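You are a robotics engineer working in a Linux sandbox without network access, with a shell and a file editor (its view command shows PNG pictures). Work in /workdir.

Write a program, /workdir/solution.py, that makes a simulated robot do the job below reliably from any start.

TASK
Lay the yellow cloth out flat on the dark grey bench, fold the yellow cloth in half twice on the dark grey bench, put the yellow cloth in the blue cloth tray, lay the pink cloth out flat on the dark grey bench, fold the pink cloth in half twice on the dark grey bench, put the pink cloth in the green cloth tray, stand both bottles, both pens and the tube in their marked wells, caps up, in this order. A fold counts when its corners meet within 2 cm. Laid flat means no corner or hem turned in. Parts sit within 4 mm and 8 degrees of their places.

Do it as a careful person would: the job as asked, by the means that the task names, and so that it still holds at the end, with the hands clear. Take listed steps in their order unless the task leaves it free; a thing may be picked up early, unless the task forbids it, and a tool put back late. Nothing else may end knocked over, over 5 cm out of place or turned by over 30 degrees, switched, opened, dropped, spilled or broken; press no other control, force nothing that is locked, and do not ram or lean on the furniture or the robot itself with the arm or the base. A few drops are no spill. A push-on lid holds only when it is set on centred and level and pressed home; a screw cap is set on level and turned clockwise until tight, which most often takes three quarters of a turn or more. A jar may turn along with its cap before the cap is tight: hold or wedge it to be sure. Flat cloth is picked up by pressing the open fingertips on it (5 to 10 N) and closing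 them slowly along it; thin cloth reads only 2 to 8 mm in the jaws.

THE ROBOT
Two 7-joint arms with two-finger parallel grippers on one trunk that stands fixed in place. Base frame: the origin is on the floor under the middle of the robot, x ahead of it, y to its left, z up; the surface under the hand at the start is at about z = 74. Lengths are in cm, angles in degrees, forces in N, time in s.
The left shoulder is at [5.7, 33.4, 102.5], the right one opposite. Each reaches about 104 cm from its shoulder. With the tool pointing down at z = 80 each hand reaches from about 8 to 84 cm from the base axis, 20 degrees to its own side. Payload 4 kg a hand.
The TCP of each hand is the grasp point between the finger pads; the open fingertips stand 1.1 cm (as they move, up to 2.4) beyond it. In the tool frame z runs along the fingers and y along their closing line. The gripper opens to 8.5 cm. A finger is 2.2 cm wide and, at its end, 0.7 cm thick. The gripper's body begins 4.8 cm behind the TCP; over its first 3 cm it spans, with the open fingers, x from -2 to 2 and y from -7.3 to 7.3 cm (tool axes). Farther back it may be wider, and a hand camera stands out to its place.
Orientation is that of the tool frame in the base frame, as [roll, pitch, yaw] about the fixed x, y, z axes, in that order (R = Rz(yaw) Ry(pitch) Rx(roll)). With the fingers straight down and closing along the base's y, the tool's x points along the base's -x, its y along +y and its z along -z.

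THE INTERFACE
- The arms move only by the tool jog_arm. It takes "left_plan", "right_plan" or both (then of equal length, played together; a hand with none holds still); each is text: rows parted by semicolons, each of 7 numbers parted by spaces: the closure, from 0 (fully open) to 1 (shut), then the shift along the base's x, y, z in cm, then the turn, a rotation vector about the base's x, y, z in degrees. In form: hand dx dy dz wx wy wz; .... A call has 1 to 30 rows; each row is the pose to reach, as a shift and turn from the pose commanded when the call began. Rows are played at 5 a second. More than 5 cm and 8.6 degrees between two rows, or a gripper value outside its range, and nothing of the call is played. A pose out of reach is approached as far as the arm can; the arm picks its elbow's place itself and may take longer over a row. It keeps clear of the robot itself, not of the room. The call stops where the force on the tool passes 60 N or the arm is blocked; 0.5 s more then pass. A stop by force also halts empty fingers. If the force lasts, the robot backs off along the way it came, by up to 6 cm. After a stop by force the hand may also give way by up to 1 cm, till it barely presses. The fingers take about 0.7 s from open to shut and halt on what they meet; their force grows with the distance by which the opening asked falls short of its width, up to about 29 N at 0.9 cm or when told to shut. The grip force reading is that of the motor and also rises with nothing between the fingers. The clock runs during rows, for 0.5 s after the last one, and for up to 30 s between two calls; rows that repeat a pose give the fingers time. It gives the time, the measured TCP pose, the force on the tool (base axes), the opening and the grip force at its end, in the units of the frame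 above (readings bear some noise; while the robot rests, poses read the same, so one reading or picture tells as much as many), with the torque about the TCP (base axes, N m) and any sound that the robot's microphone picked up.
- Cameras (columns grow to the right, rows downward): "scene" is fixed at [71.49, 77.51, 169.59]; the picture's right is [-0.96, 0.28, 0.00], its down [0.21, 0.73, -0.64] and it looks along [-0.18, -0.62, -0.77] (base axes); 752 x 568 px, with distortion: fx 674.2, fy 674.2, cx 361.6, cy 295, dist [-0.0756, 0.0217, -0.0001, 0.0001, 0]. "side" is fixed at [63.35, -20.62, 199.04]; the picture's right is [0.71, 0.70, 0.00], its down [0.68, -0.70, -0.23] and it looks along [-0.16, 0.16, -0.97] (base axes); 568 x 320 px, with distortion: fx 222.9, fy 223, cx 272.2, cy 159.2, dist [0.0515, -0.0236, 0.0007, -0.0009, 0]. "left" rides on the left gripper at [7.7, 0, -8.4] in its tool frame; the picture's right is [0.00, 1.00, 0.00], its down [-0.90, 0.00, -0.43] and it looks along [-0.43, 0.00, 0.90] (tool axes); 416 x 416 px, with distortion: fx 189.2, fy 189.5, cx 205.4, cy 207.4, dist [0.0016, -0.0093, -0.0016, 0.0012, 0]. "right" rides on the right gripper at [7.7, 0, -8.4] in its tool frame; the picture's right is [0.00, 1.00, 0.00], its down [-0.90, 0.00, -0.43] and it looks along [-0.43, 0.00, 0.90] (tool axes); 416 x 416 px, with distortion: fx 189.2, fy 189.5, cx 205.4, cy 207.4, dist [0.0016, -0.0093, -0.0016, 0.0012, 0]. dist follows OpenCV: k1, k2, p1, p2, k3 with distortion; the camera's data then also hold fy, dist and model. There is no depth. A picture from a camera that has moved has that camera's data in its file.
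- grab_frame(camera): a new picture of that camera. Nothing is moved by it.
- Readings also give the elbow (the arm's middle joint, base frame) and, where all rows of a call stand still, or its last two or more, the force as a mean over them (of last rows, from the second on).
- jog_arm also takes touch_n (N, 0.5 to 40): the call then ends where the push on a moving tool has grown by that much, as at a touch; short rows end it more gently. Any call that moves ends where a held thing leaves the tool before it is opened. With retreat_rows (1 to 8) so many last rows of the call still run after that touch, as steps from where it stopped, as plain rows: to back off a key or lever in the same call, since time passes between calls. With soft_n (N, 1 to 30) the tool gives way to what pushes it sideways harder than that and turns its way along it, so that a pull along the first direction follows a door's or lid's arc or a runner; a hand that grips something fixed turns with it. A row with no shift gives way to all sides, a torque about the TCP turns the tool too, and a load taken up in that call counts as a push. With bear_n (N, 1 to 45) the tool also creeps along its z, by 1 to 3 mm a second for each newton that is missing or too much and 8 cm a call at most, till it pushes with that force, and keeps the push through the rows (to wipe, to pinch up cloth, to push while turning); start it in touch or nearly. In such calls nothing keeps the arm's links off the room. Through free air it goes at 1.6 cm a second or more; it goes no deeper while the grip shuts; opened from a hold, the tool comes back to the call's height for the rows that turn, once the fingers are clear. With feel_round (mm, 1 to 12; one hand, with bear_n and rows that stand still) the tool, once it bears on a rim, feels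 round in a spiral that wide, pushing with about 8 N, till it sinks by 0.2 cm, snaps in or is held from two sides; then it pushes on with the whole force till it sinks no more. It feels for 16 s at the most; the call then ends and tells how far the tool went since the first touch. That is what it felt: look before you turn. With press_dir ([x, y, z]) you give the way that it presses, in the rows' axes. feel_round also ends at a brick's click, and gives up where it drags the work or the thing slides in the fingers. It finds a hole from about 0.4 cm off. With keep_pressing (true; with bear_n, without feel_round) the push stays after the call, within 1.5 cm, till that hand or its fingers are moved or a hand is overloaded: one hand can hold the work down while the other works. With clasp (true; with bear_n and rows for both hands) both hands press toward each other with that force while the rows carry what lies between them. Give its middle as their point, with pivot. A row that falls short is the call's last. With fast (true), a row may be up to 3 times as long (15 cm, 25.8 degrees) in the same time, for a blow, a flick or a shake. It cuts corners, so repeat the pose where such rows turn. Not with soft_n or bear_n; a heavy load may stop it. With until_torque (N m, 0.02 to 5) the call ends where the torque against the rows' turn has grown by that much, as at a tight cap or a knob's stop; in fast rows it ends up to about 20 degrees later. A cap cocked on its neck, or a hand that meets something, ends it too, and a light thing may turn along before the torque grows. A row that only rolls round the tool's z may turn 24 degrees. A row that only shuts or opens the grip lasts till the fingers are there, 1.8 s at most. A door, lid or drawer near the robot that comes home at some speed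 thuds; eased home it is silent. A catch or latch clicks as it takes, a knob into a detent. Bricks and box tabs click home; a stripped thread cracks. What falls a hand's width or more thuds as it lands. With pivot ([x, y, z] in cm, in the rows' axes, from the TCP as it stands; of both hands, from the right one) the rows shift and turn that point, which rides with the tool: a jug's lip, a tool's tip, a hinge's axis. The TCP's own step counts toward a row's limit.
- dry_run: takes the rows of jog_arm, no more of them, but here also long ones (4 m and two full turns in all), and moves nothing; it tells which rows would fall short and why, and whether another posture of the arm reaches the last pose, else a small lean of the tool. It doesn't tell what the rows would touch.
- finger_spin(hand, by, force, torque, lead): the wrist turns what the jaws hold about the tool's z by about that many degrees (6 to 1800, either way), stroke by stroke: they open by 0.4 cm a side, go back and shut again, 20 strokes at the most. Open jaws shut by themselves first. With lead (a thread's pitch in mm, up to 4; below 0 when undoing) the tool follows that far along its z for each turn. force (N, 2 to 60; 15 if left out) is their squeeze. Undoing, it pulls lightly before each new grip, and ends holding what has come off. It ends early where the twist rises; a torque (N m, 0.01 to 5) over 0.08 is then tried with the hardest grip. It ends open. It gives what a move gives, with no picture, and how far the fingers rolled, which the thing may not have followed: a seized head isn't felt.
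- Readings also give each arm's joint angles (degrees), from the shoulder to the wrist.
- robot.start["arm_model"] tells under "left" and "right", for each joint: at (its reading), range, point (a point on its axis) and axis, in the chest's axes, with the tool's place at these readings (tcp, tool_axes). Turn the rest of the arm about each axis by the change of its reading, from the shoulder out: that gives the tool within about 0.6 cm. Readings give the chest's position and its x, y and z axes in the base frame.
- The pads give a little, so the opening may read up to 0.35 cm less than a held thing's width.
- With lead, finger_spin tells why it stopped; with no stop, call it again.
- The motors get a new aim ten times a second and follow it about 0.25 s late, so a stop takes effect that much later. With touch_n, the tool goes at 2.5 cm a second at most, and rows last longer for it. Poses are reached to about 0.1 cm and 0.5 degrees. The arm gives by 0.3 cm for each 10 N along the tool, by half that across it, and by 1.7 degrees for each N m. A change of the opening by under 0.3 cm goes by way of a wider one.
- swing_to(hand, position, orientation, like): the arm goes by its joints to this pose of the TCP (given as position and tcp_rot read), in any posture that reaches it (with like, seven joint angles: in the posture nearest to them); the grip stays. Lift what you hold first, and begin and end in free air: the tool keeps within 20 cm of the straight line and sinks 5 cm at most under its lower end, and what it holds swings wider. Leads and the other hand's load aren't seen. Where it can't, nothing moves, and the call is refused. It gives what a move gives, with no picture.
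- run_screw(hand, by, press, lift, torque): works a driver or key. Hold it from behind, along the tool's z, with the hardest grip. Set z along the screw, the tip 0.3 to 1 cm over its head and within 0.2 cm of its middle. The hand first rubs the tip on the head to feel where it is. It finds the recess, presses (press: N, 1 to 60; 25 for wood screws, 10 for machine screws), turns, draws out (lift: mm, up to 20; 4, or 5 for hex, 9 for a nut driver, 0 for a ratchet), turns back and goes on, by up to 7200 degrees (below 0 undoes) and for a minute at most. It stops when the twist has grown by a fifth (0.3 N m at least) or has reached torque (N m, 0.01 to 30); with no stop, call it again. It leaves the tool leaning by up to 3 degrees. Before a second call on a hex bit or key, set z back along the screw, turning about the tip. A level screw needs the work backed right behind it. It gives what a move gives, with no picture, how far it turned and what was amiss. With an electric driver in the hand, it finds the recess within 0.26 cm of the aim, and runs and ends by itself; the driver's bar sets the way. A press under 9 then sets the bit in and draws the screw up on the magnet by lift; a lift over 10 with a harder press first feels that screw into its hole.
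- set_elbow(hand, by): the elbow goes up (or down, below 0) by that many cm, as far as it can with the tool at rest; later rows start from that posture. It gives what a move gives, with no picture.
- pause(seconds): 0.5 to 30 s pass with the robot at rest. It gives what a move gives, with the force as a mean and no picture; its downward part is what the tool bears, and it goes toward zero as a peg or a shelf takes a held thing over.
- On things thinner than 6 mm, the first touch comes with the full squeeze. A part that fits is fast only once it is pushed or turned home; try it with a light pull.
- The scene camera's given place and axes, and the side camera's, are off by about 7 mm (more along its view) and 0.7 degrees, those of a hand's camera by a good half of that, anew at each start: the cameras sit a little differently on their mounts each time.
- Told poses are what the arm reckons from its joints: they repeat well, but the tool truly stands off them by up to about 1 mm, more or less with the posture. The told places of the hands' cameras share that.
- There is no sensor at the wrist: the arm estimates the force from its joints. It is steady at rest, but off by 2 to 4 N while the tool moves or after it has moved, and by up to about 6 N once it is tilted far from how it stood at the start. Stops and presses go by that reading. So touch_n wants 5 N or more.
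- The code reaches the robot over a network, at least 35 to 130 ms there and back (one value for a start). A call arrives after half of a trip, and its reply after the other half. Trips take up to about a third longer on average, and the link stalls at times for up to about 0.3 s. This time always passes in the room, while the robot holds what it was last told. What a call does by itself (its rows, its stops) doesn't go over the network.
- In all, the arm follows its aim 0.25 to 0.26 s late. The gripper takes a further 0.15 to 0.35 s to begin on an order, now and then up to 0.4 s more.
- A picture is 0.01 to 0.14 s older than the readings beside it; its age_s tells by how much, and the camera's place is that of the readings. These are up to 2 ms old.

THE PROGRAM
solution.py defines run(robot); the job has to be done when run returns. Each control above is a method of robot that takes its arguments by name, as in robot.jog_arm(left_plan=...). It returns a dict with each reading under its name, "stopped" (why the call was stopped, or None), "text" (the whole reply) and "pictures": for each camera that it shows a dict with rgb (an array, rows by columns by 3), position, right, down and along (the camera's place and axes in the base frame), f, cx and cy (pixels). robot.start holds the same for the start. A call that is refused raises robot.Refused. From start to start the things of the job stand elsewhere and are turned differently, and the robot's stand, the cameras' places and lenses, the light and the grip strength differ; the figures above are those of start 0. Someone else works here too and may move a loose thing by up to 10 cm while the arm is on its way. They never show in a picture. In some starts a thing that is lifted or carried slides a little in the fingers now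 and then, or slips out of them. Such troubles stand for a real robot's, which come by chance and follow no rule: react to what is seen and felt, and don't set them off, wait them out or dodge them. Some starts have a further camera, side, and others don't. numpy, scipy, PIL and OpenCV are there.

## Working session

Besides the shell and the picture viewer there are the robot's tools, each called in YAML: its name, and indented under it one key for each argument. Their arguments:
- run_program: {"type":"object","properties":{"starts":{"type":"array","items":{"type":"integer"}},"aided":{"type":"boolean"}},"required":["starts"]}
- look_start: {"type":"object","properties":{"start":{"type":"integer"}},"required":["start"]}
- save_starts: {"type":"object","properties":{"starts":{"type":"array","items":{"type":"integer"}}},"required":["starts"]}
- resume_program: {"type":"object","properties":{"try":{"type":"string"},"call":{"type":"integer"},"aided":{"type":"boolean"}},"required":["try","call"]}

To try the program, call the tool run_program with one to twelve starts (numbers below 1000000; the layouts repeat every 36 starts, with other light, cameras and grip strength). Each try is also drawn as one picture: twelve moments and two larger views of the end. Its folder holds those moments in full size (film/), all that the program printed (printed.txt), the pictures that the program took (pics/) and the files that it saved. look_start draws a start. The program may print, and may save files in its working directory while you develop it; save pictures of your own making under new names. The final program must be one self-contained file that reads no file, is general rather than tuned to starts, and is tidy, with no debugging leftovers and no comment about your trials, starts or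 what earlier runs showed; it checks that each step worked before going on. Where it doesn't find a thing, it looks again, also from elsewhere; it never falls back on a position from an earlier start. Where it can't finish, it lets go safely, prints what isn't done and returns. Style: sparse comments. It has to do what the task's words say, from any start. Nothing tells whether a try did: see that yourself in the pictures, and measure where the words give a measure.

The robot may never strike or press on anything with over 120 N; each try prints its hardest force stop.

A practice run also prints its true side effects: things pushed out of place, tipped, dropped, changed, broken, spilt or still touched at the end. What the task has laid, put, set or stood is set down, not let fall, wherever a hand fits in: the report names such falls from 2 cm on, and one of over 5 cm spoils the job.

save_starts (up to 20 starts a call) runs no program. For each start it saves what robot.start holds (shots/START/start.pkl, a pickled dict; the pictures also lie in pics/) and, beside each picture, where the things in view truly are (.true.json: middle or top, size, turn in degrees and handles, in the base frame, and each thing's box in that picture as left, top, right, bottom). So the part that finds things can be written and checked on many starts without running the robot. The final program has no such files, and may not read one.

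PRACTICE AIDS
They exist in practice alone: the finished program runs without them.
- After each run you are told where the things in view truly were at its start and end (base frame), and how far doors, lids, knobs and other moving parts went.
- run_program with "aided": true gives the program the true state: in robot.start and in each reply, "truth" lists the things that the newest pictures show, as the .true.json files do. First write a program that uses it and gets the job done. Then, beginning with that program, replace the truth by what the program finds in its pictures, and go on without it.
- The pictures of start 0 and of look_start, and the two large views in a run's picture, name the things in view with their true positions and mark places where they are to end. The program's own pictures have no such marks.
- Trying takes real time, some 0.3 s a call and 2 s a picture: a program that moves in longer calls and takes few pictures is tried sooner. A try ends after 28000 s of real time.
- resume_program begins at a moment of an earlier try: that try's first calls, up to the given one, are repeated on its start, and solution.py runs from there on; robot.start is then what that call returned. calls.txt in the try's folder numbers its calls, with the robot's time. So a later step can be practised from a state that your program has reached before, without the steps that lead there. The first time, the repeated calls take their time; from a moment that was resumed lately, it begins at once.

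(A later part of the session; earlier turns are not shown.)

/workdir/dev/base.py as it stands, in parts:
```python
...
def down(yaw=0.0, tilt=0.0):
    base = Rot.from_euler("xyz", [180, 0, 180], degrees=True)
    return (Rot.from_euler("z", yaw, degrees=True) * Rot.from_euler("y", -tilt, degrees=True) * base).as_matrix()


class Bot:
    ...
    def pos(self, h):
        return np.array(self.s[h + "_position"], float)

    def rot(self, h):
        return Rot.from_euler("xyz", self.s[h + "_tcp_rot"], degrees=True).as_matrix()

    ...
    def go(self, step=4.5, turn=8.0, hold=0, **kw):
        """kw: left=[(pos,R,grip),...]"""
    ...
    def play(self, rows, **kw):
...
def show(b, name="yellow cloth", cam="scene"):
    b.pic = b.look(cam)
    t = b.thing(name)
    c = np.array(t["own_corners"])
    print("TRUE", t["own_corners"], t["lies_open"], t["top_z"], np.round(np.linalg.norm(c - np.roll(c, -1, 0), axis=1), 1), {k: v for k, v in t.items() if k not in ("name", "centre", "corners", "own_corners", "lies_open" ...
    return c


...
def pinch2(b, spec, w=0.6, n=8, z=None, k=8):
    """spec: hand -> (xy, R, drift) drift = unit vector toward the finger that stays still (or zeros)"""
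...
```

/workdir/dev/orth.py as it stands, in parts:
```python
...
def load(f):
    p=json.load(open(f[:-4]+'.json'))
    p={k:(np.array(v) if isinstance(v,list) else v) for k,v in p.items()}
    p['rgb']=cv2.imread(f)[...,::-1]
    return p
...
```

View /workdir/v/a.png

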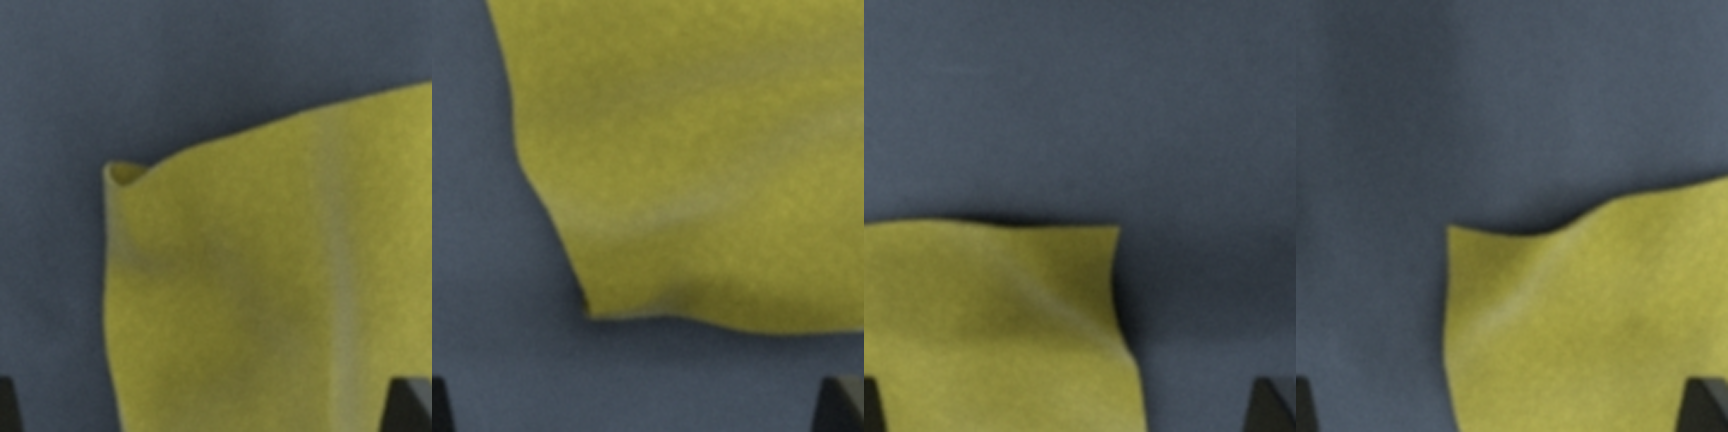

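```bash
cd /workdir && cat > dev/e14.py <<'EOF'


def run(robot):
    global VERB
    VERB = False
    b = Bot(robot)
    b.grip = {"left": 0.0, "right": 0.0}
    z0 = np.zeros(2)
    b.go(left=([50, 25, 100], None, 0.0))
    pinch2(b, {"right": ([60.3, -9.8], down(-265), z0)}, w=0.3, k=10)
    p = b.pos("right")
    b.go(right=(p + [0, 0, 13], None, None), hold=4)
    show(b, cam="right"); print(b.pos("right"))
    b.go(right=(p + [0, 0, 13], down(-225), None), hold=2)
    show(b, cam="right")
    b.go(right=(p + [0, 0, 13], down(-300), None), hold=2)
    show(b, cam="right")
    b.go(right=[(p + [0, 0, 13], down(-265), None), (p + [3, 0, 9], None, None), (p + [-3, 0, 0.3], None, None)], step=2)
    b.play({"right": [(b.pos("right"), b.rot("right"), 1.0)] * 3}, bear_n=5)
    b.play({"right": [(b.pos("right") + [3.0 * t, 0, 0], b.rot("right"), 1.0 - 0.6 * min(t, 1)) for t in np.linspace(0.1, 1.3, 12)]}, bear_n=5)
    b.go(right=(b.pos("right") + [3, 2, 6], None, 0.0))
    c = show(b, cam="right")[1]
    b.go(right=[([c[0] - 1, c[1] + 1, 80], None, 1.0), ([c[0] - 1, c[1] + 1, 76.5], None, 1.0)], hold=2)
    b.go(right=(b.pos("right") + [0, 2, 5], None, 0.0))
    show(b, cam="right")
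EOF
cat dev/base.py dev/e14.py > solution.py
```

```text
(no output)
```

resume_program:
  try: "runs/020_start1"
  call: 66
  aided: true

```text
start 1: the program ran to its end; ended at 179 s after 18 calls; force stops 0; side effects: none; picture: runs/031_start1/film.png
truly, at the start (base frame, cm): yellow cloth middle [59.3, 11.5, 75.8], its own corners [[49.8, 13.5, 74.1], [53.0, 6.2, 74.1], [65.7, 11.9, 74.1], [58.2, 19.6, 74.1]], 31% lying open; dark grey bench top [58.8, 2.0, 74.0], turned -90.0 degrees; blue cloth tray top [59.3, -29.5, 74.4], turned -90.0 degrees; pink cloth middle [59.9, -9.4, 75.6], its own corners [[51.3, -13.9, 74.1], [58.2, -11.3, 74.1], [70.6, -13.4, 74.1], [59.1, -13.7, 74.9]], 30% lying open; green cloth tray top [36.8, -29.5, 74.4], turned -90.0 degrees; kit block middle [58.5, 33.6, 75.5], turned -76.0 degrees; alcohol bottle middle [47.9, 48.0, 78.7], turned 178.0 degrees; cleaner bottle middle [31.6, 20.6, 78.7], turned 7.0 degrees; swab tube middle [40.6, 38.6, 78.1], turned -144.0 degrees; flux pen middle [46.7, 26.4, 74.8], turned -9.0 degrees; oil pen middle [31.5, 34.1, 74.8], turned 36.0 degrees; green cloth tray middle [36.8, -29.5, 75.2], turned -90.0 degrees; blue cloth tray middle [59.3, -29.5, 75.2], turned -90.0 degrees
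truly, at the end (base frame, cm): yellow cloth middle [61.3, -2.3, 75.1], its own corners [[68.1, 6.9, 74.1], [65.9, -7.6, 75.1], [65.0, -17.7, 74.1], [53.4, 4.9, 74.1]], 49% lying open; dark grey bench top [58.8, 2.0, 74.0], turned -90.0 degrees; blue cloth tray top [59.3, -29.5, 74.4], turned -90.0 degrees; pink cloth middle [76.6, -30.5, 75.8], its own corners [[71.1, -19.5, 74.1], [75.5, -35.7, 74.1], [72.7, -39.2, 74.1], [73.1, -30.4, 76.2]], 26% lying open; green cloth tray top [36.8, -29.5, 74.4], turned -90.0 degrees; kit block middle [58.5, 33.6, 75.5], turned -76.0 degrees; alcohol bottle middle [47.9, 48.0, 78.7], turned 178.0 degrees; cleaner bottle middle [31.6, 20.6, 78.7], turned 7.0 degrees; swab tube middle [40.6, 38.6, 78.1], turned -144.0 degrees; flux pen middle [46.7, 26.4, 74.8], turned -9.0 degrees; oil pen middle [31.5, 34.1, 74.8], turned 36.0 degrees; blue cloth tray middle [59.3, -29.5, 75.2], turned -90.0 degrees; tissue box middle [88.3, -22.0, 76.7], turned -91.0 degrees; green cloth tray middle [36.8, -29.5, 75.2], turned -90.0 degrees; finger cot box middle [88.8, -37.0, 77.5], turned -90.0 degrees; black plug middle [50.4, 61.3, 74.6], turned -90.0 degrees
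grip [(0.24, 27.3)]
TRUE [[67.7, 6.5, 74.1], [59.9, -10.9, 82.5], [53.8, -17.9, 74.5], [51.9, 8.0, 74.2]] 0.53 88.2 [20.8 12.3 26.  15.9] {}
[60.34 -9.87 89.07]
TRUE [[67.3, 4.1, 74.1], [60.8, -11.0, 83.1], [53.7, -18.2, 74.4], [52.1, 7.7, 74.2]] 0.48 88.7 [18.7 13.3 26.  15.6] {}
TRUE [[67.3, 4.0, 74.1], [60.4, -11.1, 83.1], [55.2, -18.1, 74.3], [52.2, 7.6, 74.2]] 0.49 88.8 [18.9 12.4 25.9 15.5] {}
TRUE [[68.0, 6.4, 74.1], [66.3, -8.5, 75.0], [63.6, -17.6, 74.1], [52.9, 5.6, 74.1]] 0.5 79.1 [15.   9.5 25.5 15.1] {}
TRUE [[68.1, 6.9, 74.1], [65.9, -7.6, 75.1], [65.0, -17.7, 74.1], [53.4, 4.9, 74.1]] 0.49 78.6 [14.7 10.2 25.4 14.8] {}
```

```bash
cd /workdir; python - <<'EOF'
import cv2,glob,numpy as np
fs=sorted(glob.glob('runs/031_start1/pics/*right.png'))[-5:]
cv2.imwrite('v/a.png',np.hstack([cv2.resize(cv2.imread(f)[70:330,80:340],None,fx=1.4,fy=1.4,interpolation=cv2.INTER_CUBIC) for f in fs]))
EOF
```

```text
(no output)
```

View /workdir/v/a.png

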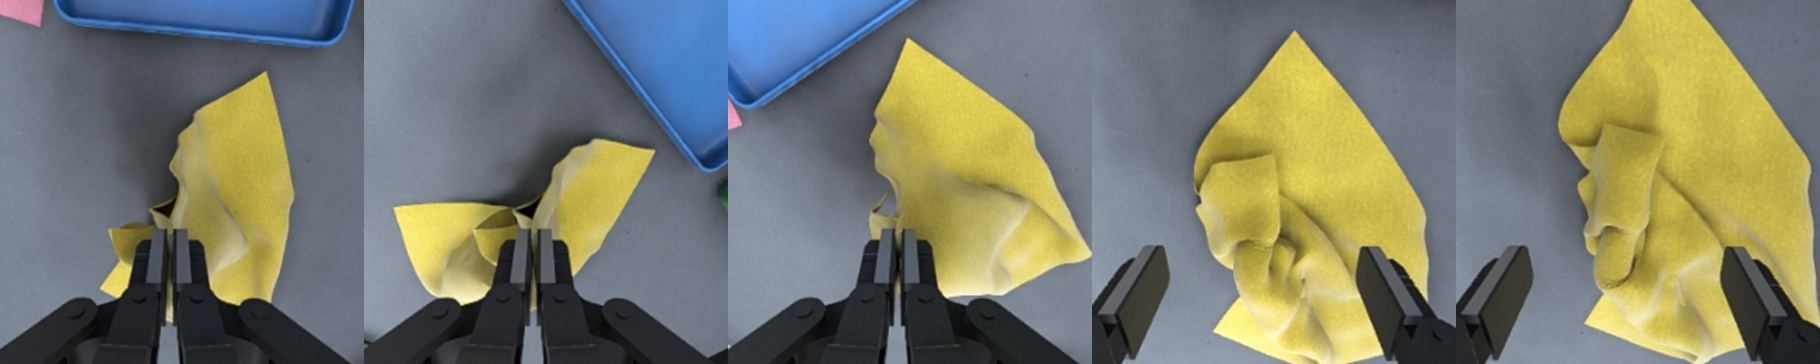

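```bash
cd /workdir
python - <<'EOF'
import json,glob,numpy as np
for s in range(36):
    T={}
    for f in glob.glob(f'shots/{s}/pics/*.true.json'):
        for t in json.load(open(f))['things']:
            if 'centre' in t or t['name']=='dark grey bench': T[t['name']]=t
    bx,by=T['dark grey bench']['top'][:2]
    obs=[]
    for n,t in T.items():
        if n in('alcohol bottle','cleaner bottle','swab tube'):
            obs.append((t['centre'][0],t['centre'][1]-t['size'][0]/2,n[0].upper()))
        elif 'pen' in n:
            a=np.radians(t['yaw']+90); d=np.array([np.cos(a),np.sin(a)])*6.25
            for e in(-1,1): obs.append((t['centre'][0]+e*d[0],t['centre'][1]+e*d[1]-.8,'p'))
        elif n=='kit block':
            a=np.radians(t['yaw']); 
            for i in(-1,1):
                for j in(-1,1): obs.append((t['centre'][0]+i*8.5*np.cos(a)-j*5.5*np.sin(a),t['centre'][1]+i*8.5*np.sin(a)+j*5.5*np.cos(a),'k'))
    lo=by-21.75
    o=sorted([(round(y-lo,1),round(x),k) for x,y,k in obs if y-lo<40 and x<80])
    yc,pc=T['yellow cloth'],T['pink cloth']
    print(s,bx,by,'Y',yc['centre'][:2],'P',pc['centre'][:2],[(float(a),b,c) for a,b,c in o])
EOF
```

```text
0 58.8 2.0 Y [65.5, 12.8] P [60.6, -3.7] [(32.7, 41, 'C'), (38.8, 40, 'p')]
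1 58.8 2.0 Y [59.3, 11.5] P [59.9, -9.4] [(38.8, 32, 'C'), (39.2, 46, 'p')]
2 63.8 -8.0 Y [70.2, 3.2] P [64.9, -18.8] [(36.4, 49, 'A'), (38.0, 41, 'S')]
3 68.8 -3.0 Y [72.4, 5.1] P [74.0, -11.5] [(36.6, 46, 'A'), (37.5, 54, 'p')]
4 63.8 2.0 Y [62.1, 10.7] P [69.4, -9.5] []
5 58.8 -3.0 Y [56.5, 6.1] P [59.5, -12.9] []
6 63.8 2.0 Y [66.9, 9.9] P [71.6, -7.5] [(31.9, 45, 'A')]
7 58.8 -3.0 Y [55.3, 9.7] P [61.3, -13.6] [(36.0, 33, 'p'), (39.3, 50, 'C')]
8 63.8 -8.0 Y [72.7, 1.2] P [64.7, -21.2] [(30.0, 45, 'C'), (36.1, 45, 'p')]
9 63.8 -3.0 Y [69.2, 7.9] P [63.1, -13.4] [(25.9, 38, 'S'), (35.3, 56, 'p')]
10 53.8 -3.0 Y [53.5, 5.2] P [52.4, -12.8] [(24.1, 29, 'C'), (35.8, 31, 'S'), (39.8, 24, 'p')]
11 53.8 -13.0 Y [49.9, -2.5] P [59.2, -23.6] [(38.0, 42, 'p')]
12 58.8 -13.0 Y [66.0, -1.6] P [64.2, -21.2] [(32.1, 46, 'S'), (39.4, 45, 'A')]
13 63.8 2.0 Y [65.2, 11.7] P [64.7, -8.0] [(39.1, 32, 'p'), (39.2, 40, 'p')]
14 63.8 -13.0 Y [65.8, 1.6] P [59.2, -22.8] []
15 68.8 -8.0 Y [74.4, 4.6] P [67.8, -13.3] [(30.1, 59, 'A')]
16 58.8 -3.0 Y [59.6, 4.9] P [59.8, -13.4] []
17 58.8 -8.0 Y [60.2, 1.7] P [67.1, -15.8] [(34.9, 42, 'S')]
18 58.8 2.0 Y [65.9, 11.1] P [56.9, -8.6] [(38.5, 44, 'S'), (39.5, 37, 'p')]
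19 53.8 -8.0 Y [55.2, 1.7] P [58.3, -16.7] []
20 68.8 2.0 Y [68.1, 13.8] P [69.1, -7.5] [(35.2, 56, 'A'), (39.4, 40, 'p')]
21 63.8 -8.0 Y [65.2, 1.7] P [62.4, -17.3] [(37.6, 51, 'S'), (37.7, 33, 'p'), (37.9, 46, 'A')]
22 58.8 2.0 Y [64.6, 10.0] P [65.9, -9.3] [(29.4, 39, 'C'), (36.4, 37, 'p'), (39.2, 31, 'A')]
23 68.8 -8.0 Y [68.6, -0.1] P [73.2, -18.4] []
24 63.8 -3.0 Y [68.3, 7.6] P [68.0, -10.9] [(36.4, 49, 'A'), (37.8, 44, 'p')]
25 58.8 -3.0 Y [65.1, 6.2] P [59.4, -13.1] [(28.0, 50, 'C'), (37.5, 33, 'A')]
26 58.8 -3.0 Y [65.6, 5.2] P [65.8, -12.2] [(27.1, 34, 'A'), (38.9, 31, 'S')]
27 63.8 -8.0 Y [72.8, 0.4] P [66.3, -18.5] [(35.3, 38, 'C'), (39.5, 52, 'A')]
28 63.8 7.0 Y [67.6, 15.3] P [63.7, -1.0] [(34.9, 47, 'p')]
29 68.8 7.0 Y [73.0, 18.5] P [69.1, -3.2] [(37.7, 37, 'p')]
30 53.8 -3.0 Y [49.6, 6.7] P [62.5, -10.6] [(38.7, 33, 'C')]
31 63.8 -8.0 Y [70.8, 1.3] P [63.5, -16.7] [(38.4, 34, 'A')]
32 53.8 -3.0 Y [58.4, 5.9] P [60.3, -13.0] [(29.3, 29, 'C'), (29.6, 41, 'A'), (38.2, 21, 'p')]
33 58.8 2.0 Y [58.2, 10.4] P [56.6, -5.0] [(29.7, 45, 'C'), (34.4, 43, 'p')]
34 53.8 -3.0 Y [59.2, 10.5] P [62.3, -13.7] [(38.9, 30, 'S')]
35 58.8 7.0 Y [62.7, 15.7] P [55.5, -2.8] [(35.5, 47, 'A')]
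```

```bash
cd /workdir
python - <<'EOF'
import cv2,numpy as np,json,pickle
from scipy.spatial.transform import Rotation as Rot
ims=[]
for s,h in ((0,'left'),(7,'right'),(20,'left')):
    im=cv2.imread(f'shots/{s}/pics/000_{h}.png')
    im=np.clip((im/255.)**0.6*300,0,255).astype(np.uint8)
    ims.append(cv2.resize(im[230:416],None,fx=3,fy=3,interpolation=cv2.INTER_CUBIC))
cv2.imwrite('v/a.png',np.vstack(ims))
for s in range(0,36,5):
    st=pickle.load(open(f'shots/{s}/start.pkl','rb'))
    for h in('left','right'):
        p=st['pictures'][h]; R=Rot.from_euler('xyz',st[h+'_tcp_rot'],degrees=True).as_matrix()
        print(s,h,(R.T@(np.array(p['position'])-st[h+'_position'])).round(2),(R.T@p['along']).round(3),(R.T@p['right']).round(3),p['f'],p['fy'],p['cx'],p['cy'],p['dist'],p['rgb'].shape,st[h+'_gripper_width'])
EOF
```

```text
0 left [ 7.8  -0.02 -8.45] [-0.43  -0.     0.903] [0.    1.    0.001] 189.2 189.5 205.4 207.4 [ 0.0016 -0.0093 -0.0016  0.0012  0.    ] (416, 416, 3) 8.52
0 right [ 7.59 -0.06 -8.58] [-0.43  -0.001  0.903] [0.    1.    0.001] 189.2 189.5 205.4 207.4 [ 0.0016 -0.0093 -0.0016  0.0012  0.    ] (416, 416, 3) 8.52
5 left [ 7.64  0.08 -8.48] [-0.431  0.001  0.902] [0.001 1.    0.   ] 189.2 189.5 205.4 207.4 [ 0.0016 -0.0093 -0.0016  0.0012  0.    ] (416, 416, 3) 8.5
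5 right [ 7.77 -0.03 -8.49] [-0.431  0.001  0.902] [ 0.001  1.    -0.001] 189.2 189.5 205.4 207.4 [ 0.0016 -0.0093 -0.0016  0.0012  0.    ] (416, 416, 3) 8.5
10 left [ 7.68  0.11 -8.47] [-0.43  -0.002  0.903] [-0.002  1.     0.001] 189.2 189.5 205.4 207.4 [ 0.0016 -0.0093 -0.0016  0.0012  0.    ] (416, 416, 3) 8.53
10 right [ 7.79 -0.07 -8.58] [-0.43  -0.002  0.903] [-0.001  1.     0.001] 189.2 189.5 205.4 207.4 [ 0.0016 -0.0093 -0.0016  0.0012  0.    ] (416, 416, 3) 8.53
15 left [ 7.69 -0.14 -8.47] [-0.431  0.001  0.902] [ 0.002  1.    -0.001] 189.2 189.5 205.4 207.4 [ 0.0016 -0.0093 -0.0016  0.0012  0.    ] (416, 416, 3) 8.5
15 right [ 7.61  0.08 -8.53] [-0.431  0.001  0.902] [ 0.001  1.    -0.   ] 189.2 189.5 205.4 207.4 [ 0.0016 -0.0093 -0.0016  0.0012  0.    ] (416, 416, 3) 8.5
20 left [ 7.65 -0.07 -8.51] [-0.43   0.001  0.903] [-0.     1.    -0.002] 189.2 189.5 205.4 207.4 [ 0.0016 -0.0093 -0.0016  0.0012  0.    ] (416, 416, 3) 8.52
20 right [ 7.67  0.09 -8.54] [-0.431  0.002  0.902] [ 0.001  1.    -0.002] 189.2 189.5 205.4 207.4 [ 0.0016 -0.0093 -0.0016  0.0012  0.    ] (416, 416, 3) 8.52
25 left [ 7.77  0.1  -8.46] [-0.43   0.001  0.903] [ 0.001  1.    -0.001] 189.2 189.5 205.4 207.4 [ 0.0016 -0.0093 -0.0016  0.0012  0.    ] (416, 416, 3) 8.52
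25 right [ 7.69 -0.14 -8.59] [-0.43   0.002  0.903] [ 0.002  1.    -0.001] 189.2 189.5 205.4 207.4 [ 0.0016 -0.0093 -0.0016  0.0012  0.    ] (416, 416, 3) 8.52
30 left [ 7.78  0.02 -8.47] [-0.429  0.     0.903] [-0.  1. -0.] 189.2 189.5 205.4 207.4 [ 0.0016 -0.0093 -0.0016  0.0012  0.    ] (416, 416, 3) 8.53
30 right [ 7.64 -0.07 -8.53] [-0.429  0.     0.903] [0. 1. 0.] 189.2 189.5 205.4 207.4 [ 0.0016 -0.0093 -0.0016  0.0012  0.    ] (416, 416, 3) 8.53
35 left [ 7.79  0.03 -8.44] [-0.431 -0.001  0.903] [-0.002  1.     0.   ] 189.2 189.5 205.4 207.4 [ 0.0016 -0.0093 -0.0016  0.0012  0.    ] (416, 416, 3) 8.52
35 right [ 7.65 -0.07 -8.49] [-0.43  -0.001  0.903] [-0.001  1.     0.001] 189.2 189.5 205.4 207.4 [ 0.0016 -0.0093 -0.0016  0.0012  0.    ] (416, 416, 3) 8.52
```

View /workdir/v/a.png

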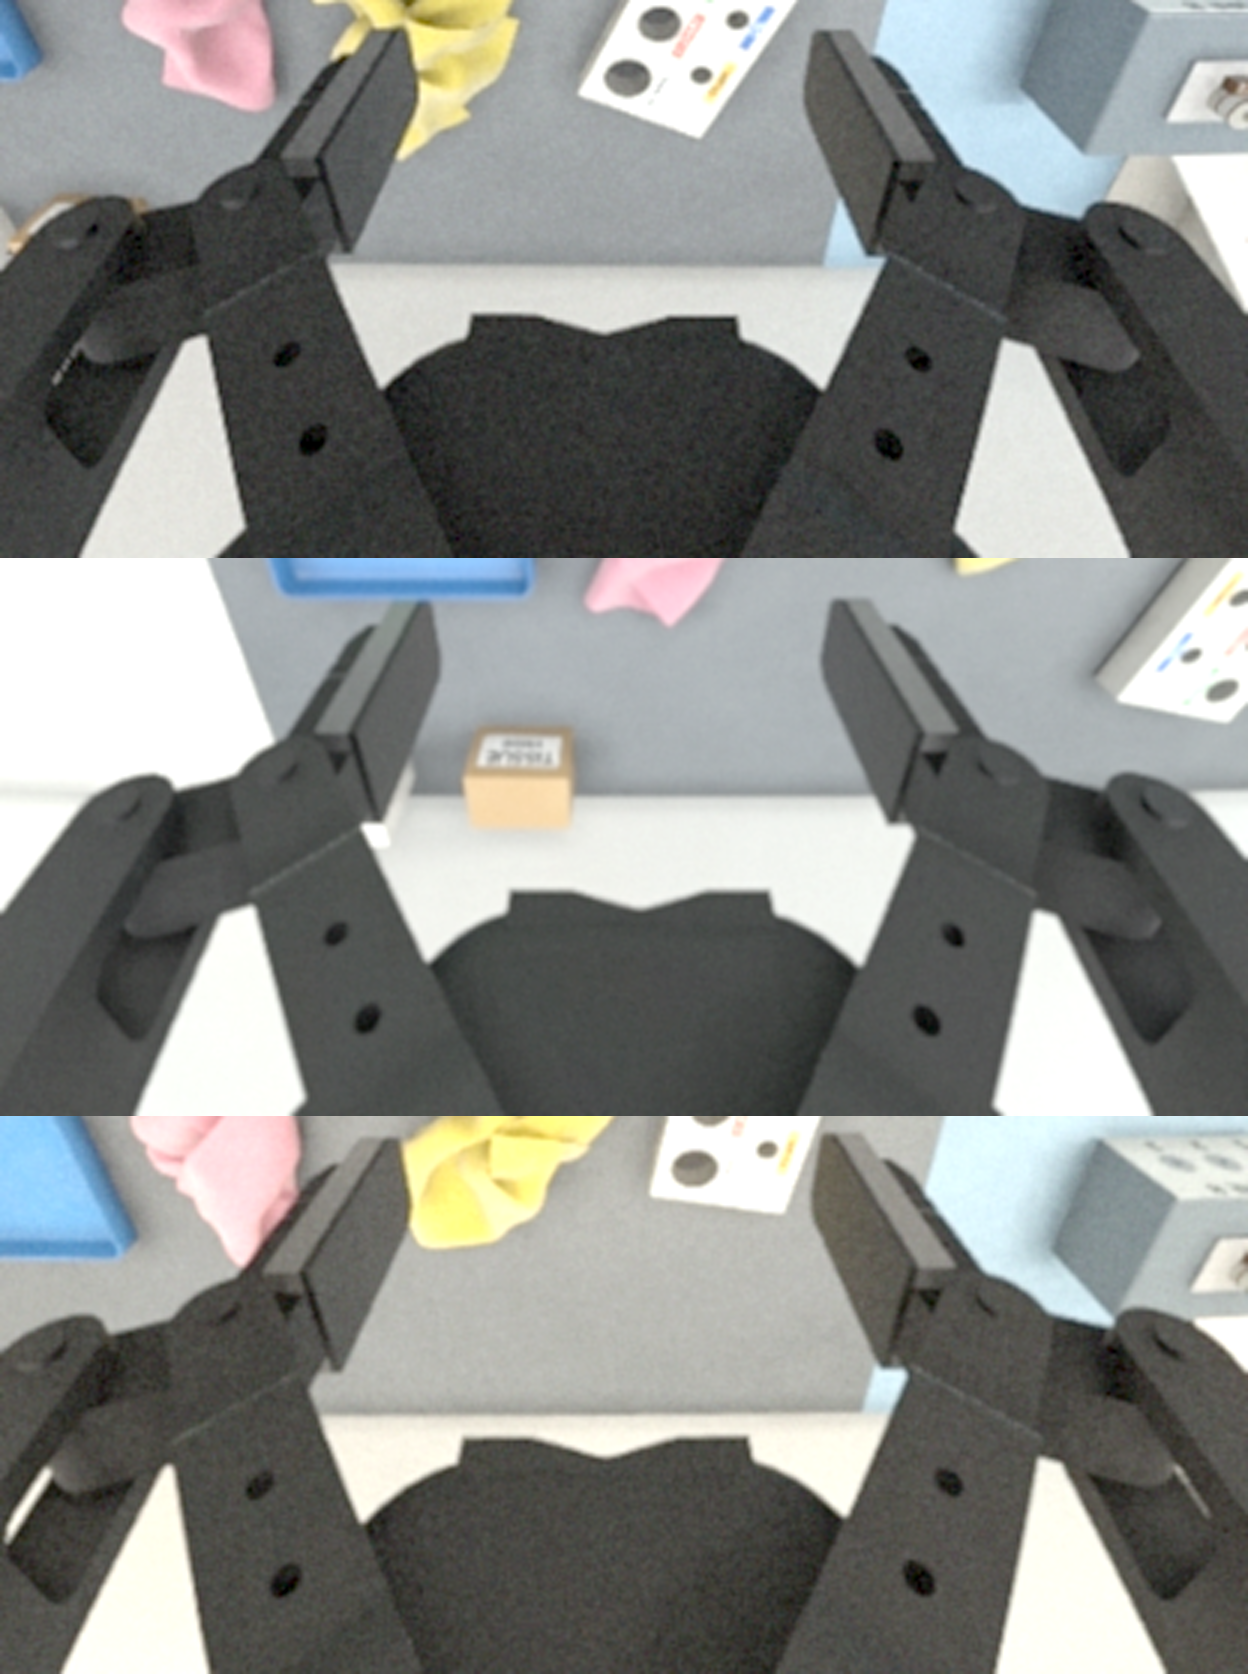

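```bash
cd /workdir; ls; ls dev runs; cat dev/base.py
```

```text
dev
pics
runs
shots
solution.py
start0
v
dev:
base.py
col.py
e1.py
e10.py
e11.py
e12.py
e13.py
e14.py
e15.py
e16.py
e17.py
e2.py
e3.py
e4.py
e5.py
e6.py
e7.py
e8.py
e9.py
lay.py
mont.py
orth.py
ov.py
reach.py
stat.py

runs:
002_start1
004_start0
005_start0
005_start1
005_start18
005_start22
006_start1
006_start4
007_start1
008_start1
009_start1
010_start1
011_start1
012_start1
013_start1
014_start1
015_start1
016_start1
017_start1
018_start1
019_start1
020_start1
021_start1
022_start1
023_start1
024_start1
025_start1
026_start1
027_start1
028_start1
029_start1
030_start1
031_start1
import math
import time
import numpy as np
import cv2
from scipy.spatial.transform import Rotation as Rot

Z0 = 74.0
HANDS = ("left", "right")


def down(yaw=0.0, tilt=0.0):
    base = Rot.from_euler("xyz", [180, 0, 180], degrees=True)
    return (Rot.from_euler("z", yaw, degrees=True) * Rot.from_euler("y", -tilt, degrees=True) * base).as_matrix()


class Bot:
    def __init__(self, robot):
        self.r = robot
        self.s = dict(robot.start)
        self.grip = {h: 0.0 if self.s[h + "_gripper_width"] > 8 else 1.0 for h in HANDS}
        self.truth = robot.start.get("truth")

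    def note(self, rep):
        self.s.update(rep)
        if rep.get("truth"):
            self.truth = rep["truth"]
        return rep

    def pos(self, h):
        return np.array(self.s[h + "_position"], float)

    def rot(self, h):
        return Rot.from_euler("xyz", self.s[h + "_tcp_rot"], degrees=True).as_matrix()

    def look(self, cam):
        rep = self.note(self.r.grab_frame(camera=cam))
        return rep["pictures"][cam]

    def go(self, step=4.5, turn=8.0, hold=0, **kw):
        """kw: left=[(pos,R,grip),...]"""
        ways = {h: kw.pop(h) for h in HANDS if h in kw}
        ways = {h: (w if isinstance(w, list) else [w]) for h, w in ways.items()}
        n = len(next(iter(ways.values())))
        cur = {h: (self.pos(h), self.rot(h), self.grip[h]) for h in ways}
        rows = {h: [] for h in ways}
        for i in range(n):
            nxt = {}
            k = 1
            for h in ways:
                p, R, g = ways[h][i]
                p = cur[h][0] if p is None else np.array(p, float)
                R = cur[h][1] if R is None else R
                g = cur[h][2] if g is None else g
                nxt[h] = (p, R, g)
                a = np.degrees(Rot.from_matrix(R @ cur[h][1].T).magnitude())
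                k = max(k, math.ceil(np.linalg.norm(p - cur[h][0]) / step), math.ceil(a / turn))
            for h in ways:
                rv = Rot.from_matrix(nxt[h][1] @ cur[h][1].T).as_rotvec()
                for j in range(1, k + 1):
                    f = j / k
                    rows[h].append((cur[h][0] + f * (nxt[h][0] - cur[h][0]), Rot.from_rotvec(rv * f).as_matrix() @ cur[h][1], cur[h][2] + f * (nxt[h][2] - cur[h][2])))
            cur = nxt
        for h in rows:
            rows[h] += [rows[h][-1]] * hold
        return self.play(rows, **kw)

    def play(self, rows, **kw):
        n = len(next(iter(rows.values())))
        for a in range(0, n, 30):
            plans = {}
            for h in rows:
                p0, R0 = self.pos(h), self.rot(h)
                txt = []
                for p, R, g in rows[h][a:a + 30]:
                    rv = Rot.from_matrix(R @ R0.T).as_rotvec(degrees=True)
                    txt.append(" ".join("%.3f" % v for v in [g, *(p - p0), *rv]))
                    self.grip[h] = g
                plans[h + "_plan"] = "; ".join(txt)
            t = time.time()
            rep = self.note(self.r.jog_arm(**plans, **kw))
            if VERB: print("jog%d %.0f/%.1f" % (len(txt), time.time() - t, rep["clock"]), *[(h[0], *rep[h + "_position"], "F", *rep[h + "_force"], "w", rep[h + "_gripper_width"]) for h in rows], (rep["stopped"] or "")[:150])
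            if rep["stopped"]:
                break
        return rep

    def thing(self, name):
        tr = self.truth
        if isinstance(tr, dict):
            tr = tr.get("things", tr)
        for t in tr:
            if t["name"] == name and "centre" in t:
                return t


VERB = True
HUE = {"yellow": (42.0, 56.0, 0.4), "pink": (-22.0, -2.5, 0.2), "green": (115.0, 150.0, 0.22), "blue": (203.0, 218.0, 0.45)}


def project(pic, pts):
    d = np.asarray(pts, float) - pic["position"]
    z = np.maximum(d @ pic["along"], 1e-3)
    x, y = d @ pic["right"] / z, d @ pic["down"] / z
    k1, k2, p1, p2, _ = pic["dist"]
    r = np.minimum(x * x + y * y, 3.0)
    f = 1 + k1 * r + k2 * r * r
    u = x * f + 2 * p1 * x * y + p2 * (r + 2 * x * x)
    v = y * f + p1 * (r + 2 * y * y) + 2 * p2 * x * y
    return np.stack([pic["f"] * u + pic["cx"], pic["fy"] * v + pic["cy"]], -1)


def balanced(pic):
    im = pic["rgb"].astype(np.float32)
    top = im[:235].reshape(-1, 3)
    dull = top[(top.max(1) - top.min(1) < 0.22 * top.max(1)) & (top.max(1) < 160) & (top.max(1) > 45)]
    return im / np.median(dull, axis=0)


X0, Y0, RES = 15.0, -65.0, 0.2
GRID = np.stack(np.meshgrid(X0 + RES * np.arange(450), Y0 + RES * np.arange(650), indexing="ij"), -1)


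def ortho(pic, z=Z0 + 0.2):
    uv = project(pic, np.dstack([GRID, np.full(GRID.shape[:2], z)])).astype(np.float32)
    im = cv2.remap(balanced(pic), uv[..., 0], uv[..., 1], cv2.INTER_LINEAR)
    return im


def mask_of(im, colour):
    hsv = cv2.cvtColor(cv2.GaussianBlur(im, (0, 0), 0.8), cv2.COLOR_RGB2HSV)
    lo, hi, sat = HUE[colour]
    m = ((hsv[..., 0] - lo) % 360 < hi - lo) & (hsv[..., 1] > sat) & (hsv[..., 2] > 0.4)
    m = cv2.morphologyEx(m.astype(np.uint8), cv2.MORPH_CLOSE, np.ones((3, 3), np.uint8))
    n, lab, st, _ = cv2.connectedComponentsWithStats(m)
    return lab == 1 + np.argmax(st[1:, 4])


def pinch(b, spec, w=0.55, rows=(0.75, 0.985, 0.948, 1.0), n=7):
    b.go(**{h: [([p[0], p[1], 81], R, w), ([p[0], p[1], 78], R, w), ([p[0], p[1], 76.7], R, w)] for h, (p, R) in spec.items()})
    b.play({h: [(b.pos(h), b.rot(h), g) for g in (w, w) + rows] for h in spec}, bear_n=n)
    print('grip', [b.s[h + '_grip_force'] for h in spec])


def show(b, name="yellow cloth", cam="scene"):
    b.pic = b.look(cam)
    t = b.thing(name)
    c = np.array(t["own_corners"])
    print("TRUE", t["own_corners"], t["lies_open"], t["top_z"], np.round(np.linalg.norm(c - np.roll(c, -1, 0), axis=1), 1), {k: v for k, v in t.items() if k not in ("name", "centre", "corners", "own_corners", "lies_open", "top_z", "box")})
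    return c


def inward(m, c):
    P = GRID[m]
    d = P[np.linalg.norm(P - c[:2], axis=1) < 3.5].mean(0) - c[:2]
    return d / np.linalg.norm(d)


def yaw_for(d, near):
    a = np.degrees(np.arctan2(d[1], d[0]))
    return (a - near + 90) % 180 - 90 + near


def pinch2(b, spec, w=0.6, n=8, z=None, k=8):
    """spec: hand -> (xy, R, drift) drift = unit vector toward the finger that stays still (or zeros)"""
    z = z or 76.45 + (w - 0.3) * 1.4
    b.go(**{h: [([p[0], p[1], z + 4], R, w), ([p[0], p[1], z], R, w)] for h, (p, R, d) in spec.items()})
    b.play({h: [(b.pos(h), b.rot(h), w)] * 5 for h in spec}, bear_n=n)
    gs = list(np.linspace(w, 0.985, k + 1)[1:]) + [0.948, 1.0]
    b.play({h: [(b.pos(h) + np.append(spec[h][2], 0) * 4.25 * (min(g, 0.95) - w), b.rot(h), g) for g in gs] for h in spec}, bear_n=n)
    print('grip', [(b.s[h + '_gripper_width'], b.s[h + '_grip_force']) for h in spec])
```

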